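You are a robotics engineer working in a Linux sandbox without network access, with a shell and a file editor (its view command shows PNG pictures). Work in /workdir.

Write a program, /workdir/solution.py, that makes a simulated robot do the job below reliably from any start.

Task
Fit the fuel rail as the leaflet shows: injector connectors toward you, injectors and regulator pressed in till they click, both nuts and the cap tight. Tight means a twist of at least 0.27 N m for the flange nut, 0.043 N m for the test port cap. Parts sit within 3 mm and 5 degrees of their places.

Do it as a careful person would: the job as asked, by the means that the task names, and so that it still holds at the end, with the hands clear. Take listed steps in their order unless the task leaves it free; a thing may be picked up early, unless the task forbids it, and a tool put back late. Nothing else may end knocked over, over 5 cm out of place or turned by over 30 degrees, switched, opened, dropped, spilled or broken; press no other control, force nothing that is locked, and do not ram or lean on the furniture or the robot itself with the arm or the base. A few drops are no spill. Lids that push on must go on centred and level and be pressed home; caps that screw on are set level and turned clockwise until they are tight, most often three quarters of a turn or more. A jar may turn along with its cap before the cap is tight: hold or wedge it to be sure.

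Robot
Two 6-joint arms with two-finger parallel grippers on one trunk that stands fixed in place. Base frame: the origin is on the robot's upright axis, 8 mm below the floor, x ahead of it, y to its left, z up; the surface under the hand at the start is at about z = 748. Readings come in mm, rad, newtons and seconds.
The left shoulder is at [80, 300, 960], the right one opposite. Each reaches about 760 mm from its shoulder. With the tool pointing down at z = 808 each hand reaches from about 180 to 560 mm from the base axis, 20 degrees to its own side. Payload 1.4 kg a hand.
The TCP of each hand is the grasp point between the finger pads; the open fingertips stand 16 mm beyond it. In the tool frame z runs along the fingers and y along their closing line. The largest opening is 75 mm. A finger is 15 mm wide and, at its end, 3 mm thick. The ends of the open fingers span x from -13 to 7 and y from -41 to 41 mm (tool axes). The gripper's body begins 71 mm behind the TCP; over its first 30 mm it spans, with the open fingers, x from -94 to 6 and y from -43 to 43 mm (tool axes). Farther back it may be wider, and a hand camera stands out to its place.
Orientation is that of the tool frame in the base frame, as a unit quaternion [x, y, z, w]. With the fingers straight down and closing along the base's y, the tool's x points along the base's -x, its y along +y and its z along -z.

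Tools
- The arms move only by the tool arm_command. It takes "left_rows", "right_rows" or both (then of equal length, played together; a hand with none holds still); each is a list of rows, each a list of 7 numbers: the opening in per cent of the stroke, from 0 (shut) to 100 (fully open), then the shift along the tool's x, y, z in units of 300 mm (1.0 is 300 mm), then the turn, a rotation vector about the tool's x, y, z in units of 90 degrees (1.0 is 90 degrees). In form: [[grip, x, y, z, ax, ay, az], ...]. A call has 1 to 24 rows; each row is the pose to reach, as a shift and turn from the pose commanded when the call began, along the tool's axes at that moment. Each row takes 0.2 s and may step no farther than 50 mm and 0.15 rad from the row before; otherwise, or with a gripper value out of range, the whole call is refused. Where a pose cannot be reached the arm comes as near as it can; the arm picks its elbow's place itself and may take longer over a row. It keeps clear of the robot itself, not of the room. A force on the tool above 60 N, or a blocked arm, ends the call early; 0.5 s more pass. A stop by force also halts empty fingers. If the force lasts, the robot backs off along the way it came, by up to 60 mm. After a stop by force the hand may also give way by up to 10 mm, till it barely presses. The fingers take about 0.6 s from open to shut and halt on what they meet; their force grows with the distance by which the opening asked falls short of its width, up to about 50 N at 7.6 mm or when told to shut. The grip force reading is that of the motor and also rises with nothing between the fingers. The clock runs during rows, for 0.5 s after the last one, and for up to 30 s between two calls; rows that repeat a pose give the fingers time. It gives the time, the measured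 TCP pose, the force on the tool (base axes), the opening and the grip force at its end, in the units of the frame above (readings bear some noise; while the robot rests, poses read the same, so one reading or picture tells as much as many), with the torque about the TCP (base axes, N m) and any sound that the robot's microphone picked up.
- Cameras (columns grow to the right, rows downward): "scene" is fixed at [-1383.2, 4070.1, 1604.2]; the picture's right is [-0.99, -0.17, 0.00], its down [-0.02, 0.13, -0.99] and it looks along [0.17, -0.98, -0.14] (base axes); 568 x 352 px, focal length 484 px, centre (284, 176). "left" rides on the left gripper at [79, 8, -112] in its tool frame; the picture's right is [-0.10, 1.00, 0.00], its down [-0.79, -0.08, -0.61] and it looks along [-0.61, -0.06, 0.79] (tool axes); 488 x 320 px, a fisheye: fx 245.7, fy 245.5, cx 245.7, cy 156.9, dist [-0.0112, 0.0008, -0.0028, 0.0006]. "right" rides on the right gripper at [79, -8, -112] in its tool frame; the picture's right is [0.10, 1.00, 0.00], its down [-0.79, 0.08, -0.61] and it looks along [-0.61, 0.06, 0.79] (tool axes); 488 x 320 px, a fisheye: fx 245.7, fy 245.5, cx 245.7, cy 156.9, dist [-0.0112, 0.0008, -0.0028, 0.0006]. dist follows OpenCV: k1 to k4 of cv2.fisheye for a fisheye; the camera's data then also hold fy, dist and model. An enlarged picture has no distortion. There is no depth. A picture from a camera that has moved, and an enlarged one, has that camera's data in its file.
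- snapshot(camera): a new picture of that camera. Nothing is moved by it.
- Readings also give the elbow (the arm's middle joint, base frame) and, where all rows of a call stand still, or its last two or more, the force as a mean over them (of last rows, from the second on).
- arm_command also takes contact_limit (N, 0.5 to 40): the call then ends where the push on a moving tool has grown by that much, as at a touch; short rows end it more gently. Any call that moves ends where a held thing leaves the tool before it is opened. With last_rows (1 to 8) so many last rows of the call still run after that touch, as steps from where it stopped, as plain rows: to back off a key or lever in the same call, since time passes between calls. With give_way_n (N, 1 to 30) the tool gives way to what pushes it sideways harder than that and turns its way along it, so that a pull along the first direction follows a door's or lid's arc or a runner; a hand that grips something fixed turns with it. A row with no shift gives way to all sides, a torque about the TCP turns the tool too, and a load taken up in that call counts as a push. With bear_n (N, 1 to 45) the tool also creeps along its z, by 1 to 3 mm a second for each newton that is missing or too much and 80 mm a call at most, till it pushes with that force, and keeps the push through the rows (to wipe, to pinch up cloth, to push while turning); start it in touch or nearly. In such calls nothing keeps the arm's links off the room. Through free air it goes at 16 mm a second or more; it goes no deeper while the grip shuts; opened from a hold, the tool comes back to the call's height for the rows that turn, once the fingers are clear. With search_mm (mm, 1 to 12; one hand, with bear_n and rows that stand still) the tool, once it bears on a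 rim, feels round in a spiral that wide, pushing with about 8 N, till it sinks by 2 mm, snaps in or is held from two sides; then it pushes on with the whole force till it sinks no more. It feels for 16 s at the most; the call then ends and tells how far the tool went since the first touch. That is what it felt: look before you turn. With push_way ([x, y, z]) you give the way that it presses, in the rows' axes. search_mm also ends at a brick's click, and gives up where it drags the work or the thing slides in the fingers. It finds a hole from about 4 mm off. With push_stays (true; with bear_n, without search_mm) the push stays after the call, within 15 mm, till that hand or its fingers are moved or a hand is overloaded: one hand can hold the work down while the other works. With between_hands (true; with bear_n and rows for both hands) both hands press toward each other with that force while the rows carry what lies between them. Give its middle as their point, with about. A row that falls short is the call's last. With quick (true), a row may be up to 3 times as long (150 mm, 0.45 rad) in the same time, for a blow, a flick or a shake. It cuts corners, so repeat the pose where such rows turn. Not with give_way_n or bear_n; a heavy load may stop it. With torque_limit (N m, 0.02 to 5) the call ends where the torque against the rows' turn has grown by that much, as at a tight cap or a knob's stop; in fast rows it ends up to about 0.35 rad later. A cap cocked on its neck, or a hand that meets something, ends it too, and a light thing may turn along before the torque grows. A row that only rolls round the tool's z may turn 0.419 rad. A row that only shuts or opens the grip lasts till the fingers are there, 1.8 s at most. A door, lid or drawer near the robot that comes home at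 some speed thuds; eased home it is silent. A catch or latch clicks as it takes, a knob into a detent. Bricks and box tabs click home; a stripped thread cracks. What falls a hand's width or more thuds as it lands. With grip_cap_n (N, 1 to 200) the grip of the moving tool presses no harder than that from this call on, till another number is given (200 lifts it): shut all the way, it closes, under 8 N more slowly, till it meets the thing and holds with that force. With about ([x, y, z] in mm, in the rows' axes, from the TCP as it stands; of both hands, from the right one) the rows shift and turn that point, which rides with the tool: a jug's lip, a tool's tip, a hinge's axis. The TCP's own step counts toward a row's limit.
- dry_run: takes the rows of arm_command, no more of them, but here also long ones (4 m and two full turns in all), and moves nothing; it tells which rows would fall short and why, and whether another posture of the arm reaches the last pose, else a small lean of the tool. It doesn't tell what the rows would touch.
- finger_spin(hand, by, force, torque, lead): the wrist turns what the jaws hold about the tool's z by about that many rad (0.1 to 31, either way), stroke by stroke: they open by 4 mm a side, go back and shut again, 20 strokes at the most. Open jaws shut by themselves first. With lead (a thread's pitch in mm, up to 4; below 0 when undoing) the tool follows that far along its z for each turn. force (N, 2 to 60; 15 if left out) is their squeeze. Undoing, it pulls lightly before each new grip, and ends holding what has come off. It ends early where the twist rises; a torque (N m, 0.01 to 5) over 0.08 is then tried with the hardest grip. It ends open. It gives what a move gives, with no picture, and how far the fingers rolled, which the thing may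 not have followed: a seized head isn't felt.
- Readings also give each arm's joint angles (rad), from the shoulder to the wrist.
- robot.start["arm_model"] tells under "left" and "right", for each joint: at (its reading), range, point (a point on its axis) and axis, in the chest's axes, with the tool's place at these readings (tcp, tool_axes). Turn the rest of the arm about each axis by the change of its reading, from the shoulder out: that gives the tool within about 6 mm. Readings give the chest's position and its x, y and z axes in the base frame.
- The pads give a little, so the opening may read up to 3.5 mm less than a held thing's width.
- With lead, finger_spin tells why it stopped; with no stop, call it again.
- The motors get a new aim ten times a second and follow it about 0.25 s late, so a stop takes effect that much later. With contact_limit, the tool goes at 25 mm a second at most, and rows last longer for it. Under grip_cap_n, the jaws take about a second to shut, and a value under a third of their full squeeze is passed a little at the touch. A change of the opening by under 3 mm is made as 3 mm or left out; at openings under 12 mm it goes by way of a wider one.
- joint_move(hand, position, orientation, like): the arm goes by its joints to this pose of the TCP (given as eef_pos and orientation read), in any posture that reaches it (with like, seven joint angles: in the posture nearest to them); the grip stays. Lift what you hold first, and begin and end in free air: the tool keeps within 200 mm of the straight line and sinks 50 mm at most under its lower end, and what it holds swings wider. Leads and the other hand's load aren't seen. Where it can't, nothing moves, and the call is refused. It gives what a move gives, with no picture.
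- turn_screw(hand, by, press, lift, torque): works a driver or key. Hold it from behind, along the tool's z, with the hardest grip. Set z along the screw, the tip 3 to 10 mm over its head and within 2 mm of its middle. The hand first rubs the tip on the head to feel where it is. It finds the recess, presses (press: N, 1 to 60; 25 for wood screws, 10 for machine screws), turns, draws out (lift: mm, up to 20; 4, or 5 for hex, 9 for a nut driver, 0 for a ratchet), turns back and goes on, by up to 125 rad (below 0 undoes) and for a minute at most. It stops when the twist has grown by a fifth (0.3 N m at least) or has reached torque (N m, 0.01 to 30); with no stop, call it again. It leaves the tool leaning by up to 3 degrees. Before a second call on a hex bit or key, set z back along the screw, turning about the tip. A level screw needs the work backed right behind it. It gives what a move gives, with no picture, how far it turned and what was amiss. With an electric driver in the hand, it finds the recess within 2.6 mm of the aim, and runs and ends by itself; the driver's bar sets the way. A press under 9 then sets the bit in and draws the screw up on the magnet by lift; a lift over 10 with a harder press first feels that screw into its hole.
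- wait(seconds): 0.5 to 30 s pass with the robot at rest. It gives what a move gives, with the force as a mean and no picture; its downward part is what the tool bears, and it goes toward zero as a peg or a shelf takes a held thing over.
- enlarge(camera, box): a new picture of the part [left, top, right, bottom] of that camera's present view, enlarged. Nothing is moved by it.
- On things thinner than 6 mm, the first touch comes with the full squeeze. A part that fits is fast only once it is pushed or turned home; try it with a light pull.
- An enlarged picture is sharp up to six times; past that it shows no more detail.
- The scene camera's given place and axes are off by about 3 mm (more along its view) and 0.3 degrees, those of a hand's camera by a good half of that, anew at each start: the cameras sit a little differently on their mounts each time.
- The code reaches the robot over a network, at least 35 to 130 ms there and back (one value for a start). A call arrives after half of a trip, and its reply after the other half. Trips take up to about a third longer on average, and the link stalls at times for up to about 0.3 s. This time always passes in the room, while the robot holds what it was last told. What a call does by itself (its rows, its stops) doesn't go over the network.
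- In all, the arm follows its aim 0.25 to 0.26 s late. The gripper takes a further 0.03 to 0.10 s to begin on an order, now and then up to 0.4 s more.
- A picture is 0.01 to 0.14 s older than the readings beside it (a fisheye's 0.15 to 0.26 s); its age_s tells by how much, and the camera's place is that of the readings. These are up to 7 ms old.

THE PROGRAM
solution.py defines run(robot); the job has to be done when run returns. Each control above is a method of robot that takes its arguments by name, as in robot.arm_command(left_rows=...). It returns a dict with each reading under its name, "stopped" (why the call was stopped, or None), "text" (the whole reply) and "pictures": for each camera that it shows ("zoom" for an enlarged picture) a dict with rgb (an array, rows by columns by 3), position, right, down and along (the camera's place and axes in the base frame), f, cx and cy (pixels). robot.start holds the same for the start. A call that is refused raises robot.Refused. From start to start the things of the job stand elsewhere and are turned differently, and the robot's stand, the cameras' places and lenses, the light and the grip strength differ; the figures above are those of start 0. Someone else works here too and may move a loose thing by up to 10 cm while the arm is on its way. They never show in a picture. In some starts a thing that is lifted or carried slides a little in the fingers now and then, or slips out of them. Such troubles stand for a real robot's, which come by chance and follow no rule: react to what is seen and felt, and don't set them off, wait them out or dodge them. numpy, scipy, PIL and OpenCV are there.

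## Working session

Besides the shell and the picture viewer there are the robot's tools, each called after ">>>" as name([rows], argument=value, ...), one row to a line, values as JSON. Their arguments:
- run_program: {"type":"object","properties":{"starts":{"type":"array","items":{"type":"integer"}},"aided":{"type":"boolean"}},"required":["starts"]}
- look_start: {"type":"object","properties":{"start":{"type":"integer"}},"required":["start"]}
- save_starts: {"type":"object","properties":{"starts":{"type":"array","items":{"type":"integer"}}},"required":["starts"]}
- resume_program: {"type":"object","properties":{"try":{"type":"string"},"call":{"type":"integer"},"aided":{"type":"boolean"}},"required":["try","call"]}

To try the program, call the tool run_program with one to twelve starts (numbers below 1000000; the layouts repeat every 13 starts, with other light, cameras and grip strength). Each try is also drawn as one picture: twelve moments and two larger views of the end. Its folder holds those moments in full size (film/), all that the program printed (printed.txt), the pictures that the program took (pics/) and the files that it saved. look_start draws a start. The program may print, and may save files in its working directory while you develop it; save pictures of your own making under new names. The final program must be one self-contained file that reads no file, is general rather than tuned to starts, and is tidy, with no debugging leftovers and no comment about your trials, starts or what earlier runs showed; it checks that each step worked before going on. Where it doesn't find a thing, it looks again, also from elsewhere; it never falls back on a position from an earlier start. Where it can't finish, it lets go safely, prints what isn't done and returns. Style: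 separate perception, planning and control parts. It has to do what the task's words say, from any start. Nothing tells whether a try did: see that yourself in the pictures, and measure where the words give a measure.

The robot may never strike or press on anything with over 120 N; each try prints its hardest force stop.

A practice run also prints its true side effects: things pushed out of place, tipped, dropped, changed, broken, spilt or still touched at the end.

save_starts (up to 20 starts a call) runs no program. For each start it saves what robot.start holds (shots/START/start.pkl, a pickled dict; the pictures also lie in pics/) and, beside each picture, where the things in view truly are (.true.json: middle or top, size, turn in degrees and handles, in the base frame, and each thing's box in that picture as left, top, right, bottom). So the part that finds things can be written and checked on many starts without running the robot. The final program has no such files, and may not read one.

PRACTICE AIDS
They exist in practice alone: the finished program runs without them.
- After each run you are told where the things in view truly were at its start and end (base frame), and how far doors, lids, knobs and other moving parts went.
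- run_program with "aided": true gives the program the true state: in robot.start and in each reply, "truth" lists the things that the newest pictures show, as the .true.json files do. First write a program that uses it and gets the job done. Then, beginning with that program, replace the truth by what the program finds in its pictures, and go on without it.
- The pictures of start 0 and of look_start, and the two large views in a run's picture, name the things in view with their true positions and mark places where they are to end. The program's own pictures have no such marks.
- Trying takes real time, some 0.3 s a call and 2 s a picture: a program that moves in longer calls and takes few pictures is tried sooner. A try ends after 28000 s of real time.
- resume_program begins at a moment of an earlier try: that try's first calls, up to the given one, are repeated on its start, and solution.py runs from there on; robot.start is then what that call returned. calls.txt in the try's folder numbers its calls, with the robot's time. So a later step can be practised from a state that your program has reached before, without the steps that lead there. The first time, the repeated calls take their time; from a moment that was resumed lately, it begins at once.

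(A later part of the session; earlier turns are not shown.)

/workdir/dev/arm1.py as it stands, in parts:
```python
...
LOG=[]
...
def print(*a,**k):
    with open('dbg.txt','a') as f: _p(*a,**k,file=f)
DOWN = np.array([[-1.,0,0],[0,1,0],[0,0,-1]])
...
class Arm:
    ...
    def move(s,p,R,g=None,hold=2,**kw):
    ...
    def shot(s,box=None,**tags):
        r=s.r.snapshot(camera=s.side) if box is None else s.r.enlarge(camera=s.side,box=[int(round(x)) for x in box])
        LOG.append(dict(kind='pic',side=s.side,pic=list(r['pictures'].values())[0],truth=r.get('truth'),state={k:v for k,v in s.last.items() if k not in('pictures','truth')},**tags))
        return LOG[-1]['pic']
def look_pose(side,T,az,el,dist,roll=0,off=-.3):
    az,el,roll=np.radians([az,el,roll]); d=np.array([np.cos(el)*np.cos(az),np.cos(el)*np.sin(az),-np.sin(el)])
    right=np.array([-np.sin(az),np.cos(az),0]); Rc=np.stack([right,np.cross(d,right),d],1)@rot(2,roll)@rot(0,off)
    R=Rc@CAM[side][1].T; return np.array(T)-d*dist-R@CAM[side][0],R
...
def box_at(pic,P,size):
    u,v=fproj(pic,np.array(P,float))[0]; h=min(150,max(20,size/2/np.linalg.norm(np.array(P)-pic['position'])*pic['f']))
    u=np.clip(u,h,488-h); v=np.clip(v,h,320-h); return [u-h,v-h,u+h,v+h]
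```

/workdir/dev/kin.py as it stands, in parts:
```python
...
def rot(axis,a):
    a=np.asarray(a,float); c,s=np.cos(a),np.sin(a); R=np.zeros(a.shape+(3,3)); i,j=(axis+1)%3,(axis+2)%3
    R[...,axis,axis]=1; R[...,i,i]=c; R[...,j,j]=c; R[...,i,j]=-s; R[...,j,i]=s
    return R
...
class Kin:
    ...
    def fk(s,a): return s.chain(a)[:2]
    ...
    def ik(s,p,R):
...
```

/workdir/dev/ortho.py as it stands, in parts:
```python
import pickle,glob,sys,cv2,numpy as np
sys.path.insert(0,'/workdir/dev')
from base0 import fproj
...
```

```bash
cd /workdir; cat runs/009_start0/dbg.txt 2>/dev/null | head -5; cat > dev/dl.py <<'EOF'
import pickle,glob,sys,cv2,numpy as np
sys.path.insert(0,'/workdir/dev')
from kin import *
np.set_printoptions(precision=2,suppress=True,linewidth=170)
def loadlog(n): return pickle.load(open(glob.glob(f'/workdir/runs/{n}*/log.pkl')[0],'rb'))
def sheet(ims,cols,sc=1,labels=None,name='a',flip=False):
    out=[]
    for k,im in enumerate(ims):
        im=im[...,::-1] if im.ndim==3 else np.dstack([im]*3)
        if flip: im=im[::-1,::-1]
        im=cv2.resize(np.ascontiguousarray(im),None,fx=sc,fy=sc,interpolation=cv2.INTER_AREA if sc<1 else cv2.INTER_CUBIC)
        if labels is not None: cv2.putText(im,str(labels[k]),(3,14),0,.5,(0,255,255),1)
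        out.append(im)
    H=max(i.shape[0] for i in out); W=max(i.shape[1] for i in out); rows=-(-len(out)//cols); M=np.zeros((rows*H,cols*W,3),np.uint8)
    for k,i in enumerate(out): M[k//cols*H:k//cols*H+i.shape[0],k%cols*W:k%cols*W+i.shape[1]]=i
    cv2.imwrite(f'/workdir/pics/{name}.png',M)
EOF
python3 - <<'EOF'
import sys; sys.path.insert(0,'dev')
from dl import *
P=[e for e in loadlog('009') if e['kind']=='pic']
idx=list(range(1,len(P),3))[::2]
sheet([P[i]['pic']['rgb'] for i in idx],7,.46,idx,flip=True)
EOF
```

```text
(no output)
```

View /workdir/pics/a.png

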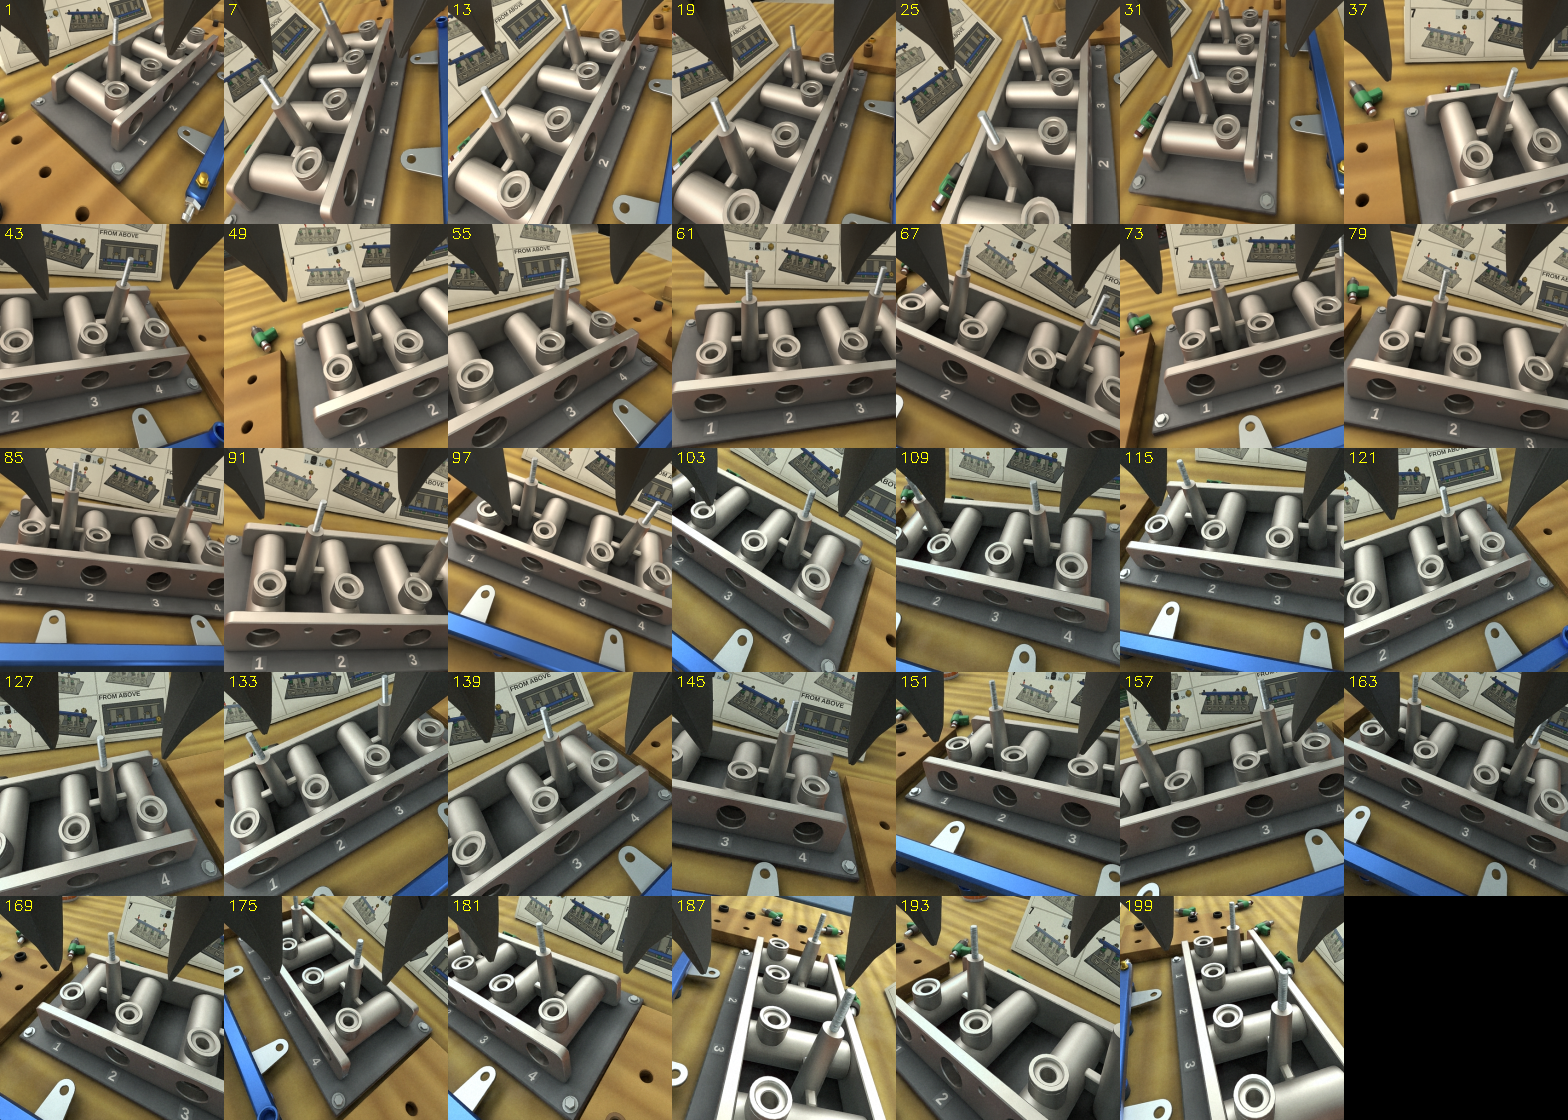

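```bash
cd /workdir; python3 - <<'EOF'
import sys; sys.path.insert(0,'dev')
from dl import *
P=[e for e in loadlog('009') if e['kind']=='pic']
idx=[1,31,175,181]
sheet([P[i]['pic']['rgb'] for i in idx],2,1.5,idx,flip=True)
EOF
```

```text
(no output)
```

View /workdir/pics/a.png

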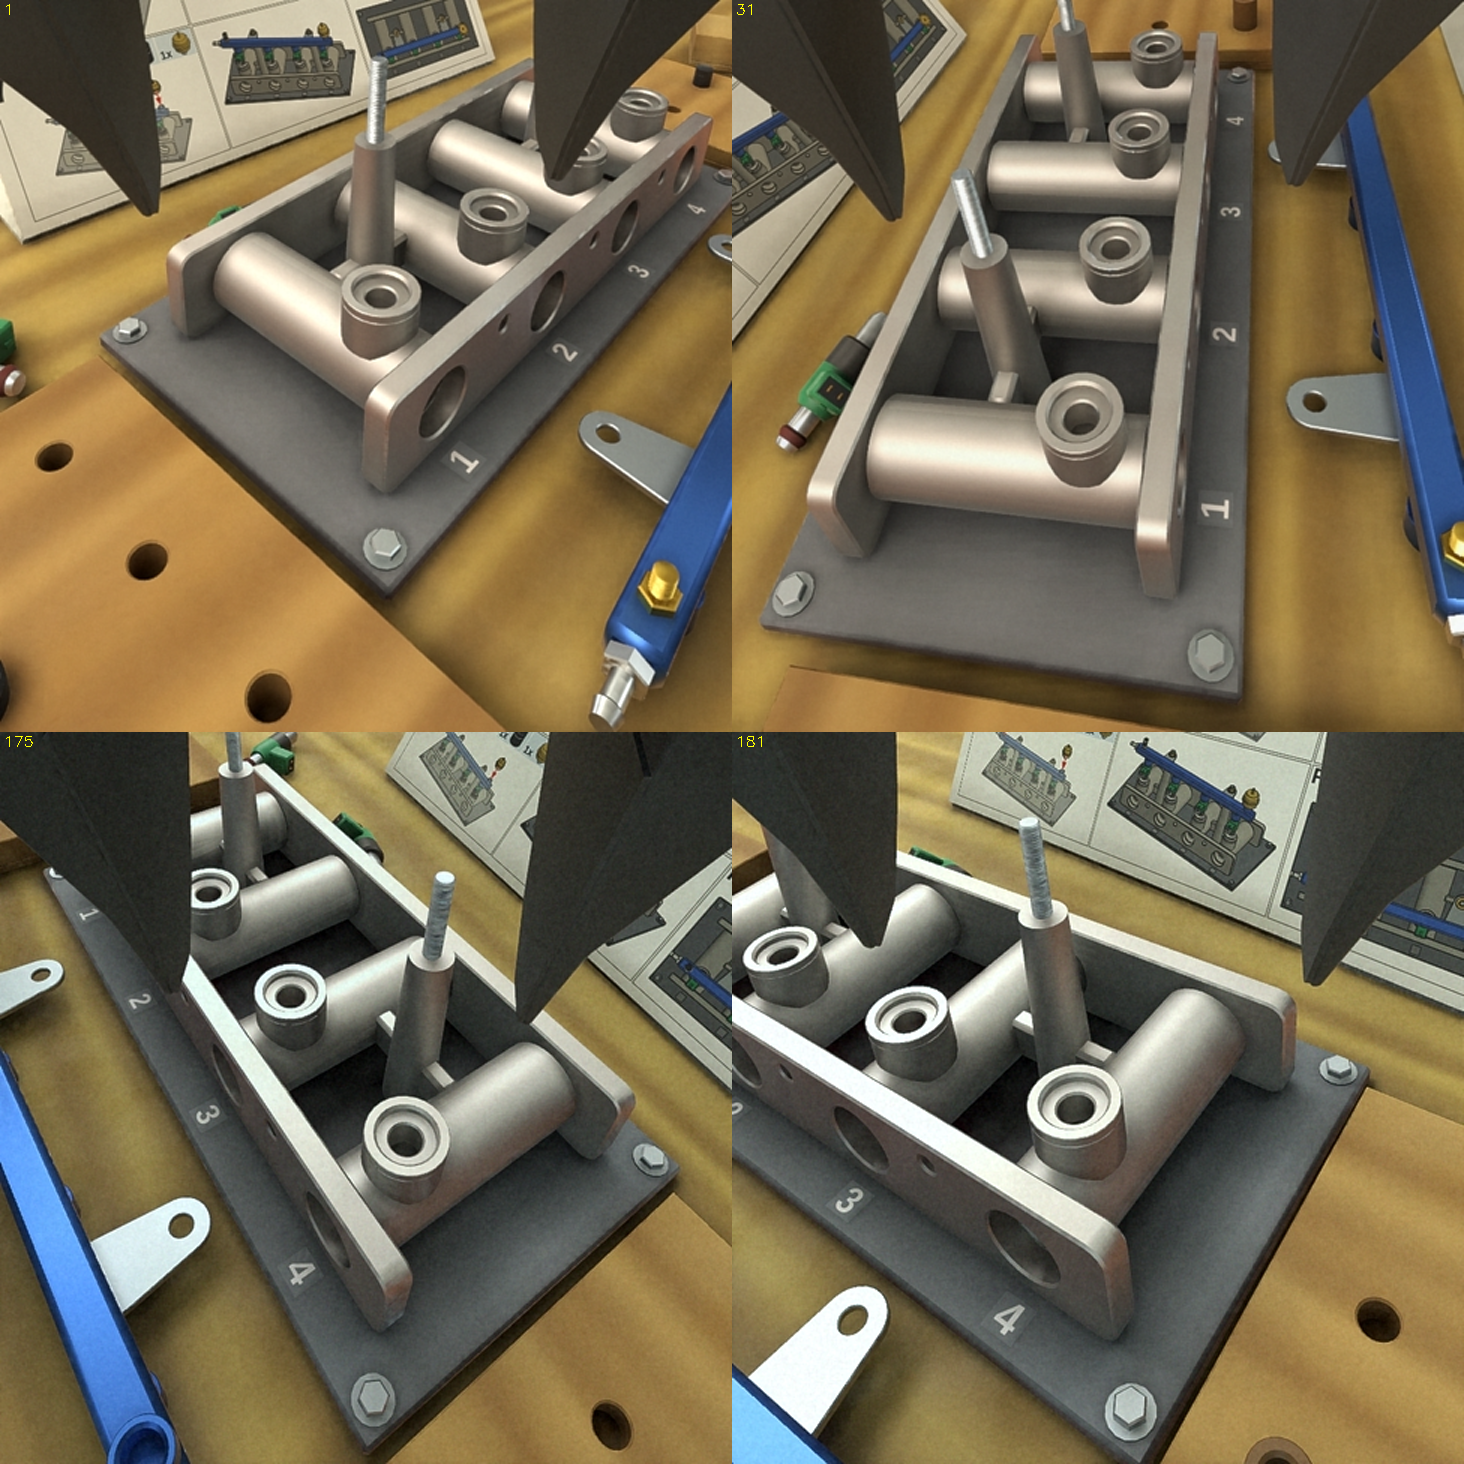

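```bash
cd /workdir; python3 - <<'EOF'
import sys; sys.path.insert(0,'dev')
from dl import *
from scipy.optimize import least_squares
P=[e for e in loadlog('009') if e['kind']=='pic']
obs={1:((0,0),dict(b1=(380,291),b2=(493,208),b4=(640,101),s1=(379,60),p1=(374,146),tFL=(384,543),tBL=(129,327),d1=(465,461),d2=(565,351),d3=(638,271),d4=(696,209),h1=(442,403),h2=(547,301),h3=(625,228),h4=(688,168),cFL=(390,590),cBL=(101,338),k1=(504,325),k2=(594,242))),
31:((732,0),dict(b1=(1080,410),b2=(1115,243),b3=(1138,130),b4=(1157,44),s1=(961,175),p1=(982,250),p2=(1069,27),tFL=(1210,654),tBL=(791,594),tFR=(1237,73),d1=(1215,508),d2=(1225,334),d3=(1231,211),d4=(1235,120),cFL=(1242,693),cBL=(761,625))),
175:((0,732),dict(b4=(406,1130),b3=(290,990),b2=(207,888),s2=(444,878),p2=(432,958),p1=(235,769),tFR=(373,1396),tBR=(653,1158),d4=(300,1272),d3=(208,1114),d2=(140,1001),d1=(88,914),h4=(328,1229),h3=(227,1073),cFR=(366,1447),cBR=(680,1165))),
181:((732,732),dict(b4=(1076,1099),b3=(906,1015),b2=(781,949),s2=(1029,823),p2=(1042,912),tFR=(1129,1407),tBR=(1338,1065),d4=(1008,1319),d3=(850,1200),h4=(1022,1246),h3=(861,1141),cBR=(1369,1068),k3=(926,1165),k2=(786,1070)))}
names=dict(y1=120,y2=40,bz=60,sx=50,sy=80,sz=160,pz=120,tf=-60,tb=110,ty=180,tz=12,dx=-55,hx=-35,hz=35,cf=-70,cb=120,cy=190,kz=45)
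def pt(n,d):
    Y=[0,d['y1'],d['y2'],-d['y2'],-d['y1']]
    if n[0]=='b': return [0,Y[int(n[1])],d['bz']]
    if n[0]=='d': return [d['dx'],Y[int(n[1])],6]
    if n[0]=='h': return [d['hx'],Y[int(n[1])],d['hz']]
    if n[0]=='k': return [d['hx'],(2-int(n[1]))*d['sy'],d['kz']]
    if n[0] in 'sp': return [d['sx'],d['sy']*(3-2*int(n[1])),d[n[0]+'z']]
    return [d[n[0]+n[1].lower()],d[n[0]+'y']*(1 if n[2]=='L' else -1),d['tz'] if n[0]=='t' else 6]
def res(x):
    d=dict(zip(names,x)); m=x[len(names):len(names)+3]; r=[]
    for k,(i,(o,pts)) in enumerate(obs.items()):
        c=x[len(names)+3+6*k:][:6]; p=P[i]['pic']; R=Rot.from_rotvec(c[3:]).as_matrix()@np.stack([p['right'],p['down'],p['along']],1)
        W=np.array([pt(n,d) for n in pts])@rot(2,m[2]).T+[m[0],m[1],748]; C=(W-p['position']-c[:3])@R
        uv=487.5-(np.array(list(pts.values()))-o)/1.5
        r+=[(C[:,:2]/C[:,2:]*p['f']+[p['cx'],p['cy']]-uv).ravel(),c[:3]/6,c[3:]/.06]
    return np.concatenate(r)
s=least_squares(res,np.r_[list(names.values()),545,-50,0,np.zeros(24)],x_scale='jac')
print({k:round(v,1) for k,v in zip(names,s.x)},s.x[len(names):][:3],s.cost); print(s.x[-24:].reshape(4,6)*[1,1,1,57,57,57])
EOF
```

```text
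{'y1': np.float64(136.7), 'y2': np.float64(45.6), 'bz': np.float64(71.2), 'sx': np.float64(44.3), 'sy': np.float64(91.6), 'sz': np.float64(154.8), 'pz': np.float64(111.6), 'tf': np.float64(-52.1), 'tb': np.float64(122.0), 'ty': np.float64(191.9), 'tz': np.float64(10.1), 'dx': np.float64(-51.3), 'hx': np.float64(-38.0), 'hz': np.float64(31.5), 'cf': np.float64(-63.4), 'cb': np.float64(131.8), 'cy': np.float64(202.4), 'kz': np.float64(46.1)} [524.21 -54.4    0.04] 45.615525489830574
[[-3.18  3.62 -1.15  1.69 -1.98 -2.32]
 [ 0.35  1.13 -0.91  1.03 -2.   -2.9 ]
 [ 1.42 -2.46 -3.43 -0.91  2.46 -1.85]
 [ 1.41 -2.3  -4.56 -0.16  2.99 -1.75]]
```

```bash
cd /workdir
cat > dev/collect2.py <<'EOF'
def run(robot):
    rng=np.random.default_rng(1)
    L=Arm(robot,'left'); R=Arm(robot,'right')
    for A in (L,R): A.move([400,430*A.k.sg,960],DOWN)
    for A in (L,R):
        A.move([430,560*A.k.sg,900],rot(2,.5*A.k.sg)@rot(1,-.1)@DOWN) if A is L else A.move([520,-150,1000],rot(1,-.6)@DOWN)
        for g in (100,66,33,0):
            A.move(A.p,A.R,g=g,hold=4); A.shot(tag='own'); A.shot([64,90,424,320],tag='own'); A.shot([160,90,330,260],tag='own')
        A.move([400,400*A.k.sg,980],DOWN,g=100)
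    for g in (100,0):
      for yaw in (0,-60,60,110):
        R.move([390,-130,960],rot(2,np.radians(yaw))@DOWN,g=g)
        T=R.p-R.R[:,2]*(70 if g else 30)
        for az,el,d in ((-90,5,330),(-70,25,300)):
            best=None
            for roll in range(0,100,10):
              for sg in (1,-1):
                p,Rm=look_pose('left',T,az,el,d,roll*sg,-.25)
                if best is None and L.k.ik(p,Rm)[1]>.05: best=p,Rm
            if best is None: print('none',az,el); continue
            L.move(*best); pic=L.shot(tag='other',other=R.last); L.shot(box_at(pic,T,260 if g else 130),tag='other',other=R.last)
    L.move([400,300,980],DOWN); R.move([400,-300,980],DOWN)
    for A in (L,R):
        A.move([540,100*A.k.sg,980],rot(2,-.4*A.k.sg)@rot(1,-.6)@DOWN)
        a0=A.k.ik(A.p,A.R)[0]; LOG.append(dict(kind='mark'))
        for i in range(60):
            A.move(*A.k.fk(a0+rng.normal(0,1,6)*[.006,.006,.006,.015,.015,.015]*(1 if i%20<15 else 3)),hold=i%3)
        A.move([400,300*A.k.sg,980],DOWN)
    pickle.dump(LOG,open('log.pkl','wb'))
EOF
cat dev/kin.py dev/arm1.py dev/collect2.py > solution.py
```

```text
(no output)
```

>>> run_program(starts=[0])

```text
start 0: the program ran to its end; ended at 227 s after 220 calls; force stops 0; side effects: none; picture: runs/010_start0/film.png
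truly, at the start (base frame, mm): injector seal middle [384.0, 270.0, 783.0], turned -88.0 degrees; injector seal middle [448.0, 273.0, 783.0], turned -88.0 degrees; injector seal middle [512.0, 275.0, 783.0], turned -88.0 degrees; injector seal middle [576.0, 277.0, 783.0], turned -88.0 degrees; fuel rail middle [411.0, -49.0, 773.0], turned -85.0 degrees; rail spacer middle [414.0, -302.0, 783.0], turned -87.0 degrees; rail spacer middle [478.0, -300.0, 783.0], turned -87.0 degrees; green injector middle [504.0, 381.0, 759.0], turned 49.0 degrees; green injector middle [665.0, 383.0, 759.0], turned 112.0 degrees; green injector middle [682.0, 211.0, 759.0], turned -63.0 degrees; flange nut middle [417.0, -371.0, 774.0], turned -87.0 degrees; flange nut middle [481.0, -368.0, 774.0], turned -87.0 degrees; pressure regulator middle [384.0, -466.0, 768.0], turned 94.0 degrees; test port cap middle [550.0, -365.0, 778.0], turned -87.0 degrees; injector block middle [482.0, 236.0, 763.0], turned -88.0 degrees; rail parts block middle [511.0, -332.0, 763.0], turned -87.0 degrees
truly, at the end (base frame, mm): injector seal middle [384.0, 270.0, 783.0], turned -88.0 degrees; injector seal middle [448.0, 273.0, 783.0], turned -88.0 degrees; injector seal middle [512.0, 275.0, 783.0], turned -88.0 degrees; injector seal middle [576.0, 277.0, 783.0], turned -88.0 degrees; fuel rail middle [411.0, -49.0, 773.0], turned -85.0 degrees; rail spacer middle [414.0, -302.0, 783.0], turned -87.0 degrees; rail spacer middle [478.0, -300.0, 783.0], turned -87.0 degrees; green injector middle [504.0, 381.0, 759.0], turned 49.0 degrees; green injector middle [663.0, 49.0, 768.0], turned -10.0 degrees; green injector middle [665.0, 383.0, 759.0], turned 112.0 degrees; green injector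 middle [682.0, 211.0, 759.0], turned -63.0 degrees; flange nut middle [417.0, -371.0, 774.0], turned -87.0 degrees; flange nut middle [481.0, -368.0, 774.0], turned -87.0 degrees; pressure regulator middle [384.0, -466.0, 768.0], turned 94.0 degrees; test port cap middle [550.0, -365.0, 778.0], turned -87.0 degrees; injector block middle [482.0, 236.0, 763.0], turned -88.0 degrees
```

```bash
cd /workdir; cat runs/010_start0/dbg.txt 2>/dev/null | head -5; python3 - <<'EOF'
import sys; sys.path.insert(0,'dev')
from dl import *
P=[e for e in loadlog('010') if e['kind']=='pic']
idx=[i for i,e in enumerate(P) if e['tag']=='other' and 'dist' not in e['pic']][::1]
idx=[1,7,10,11]+idx
sheet([P[i]['pic']['rgb'] for i in idx],5,.66,idx,flip=True)
EOF
```

```text
(no output)
```

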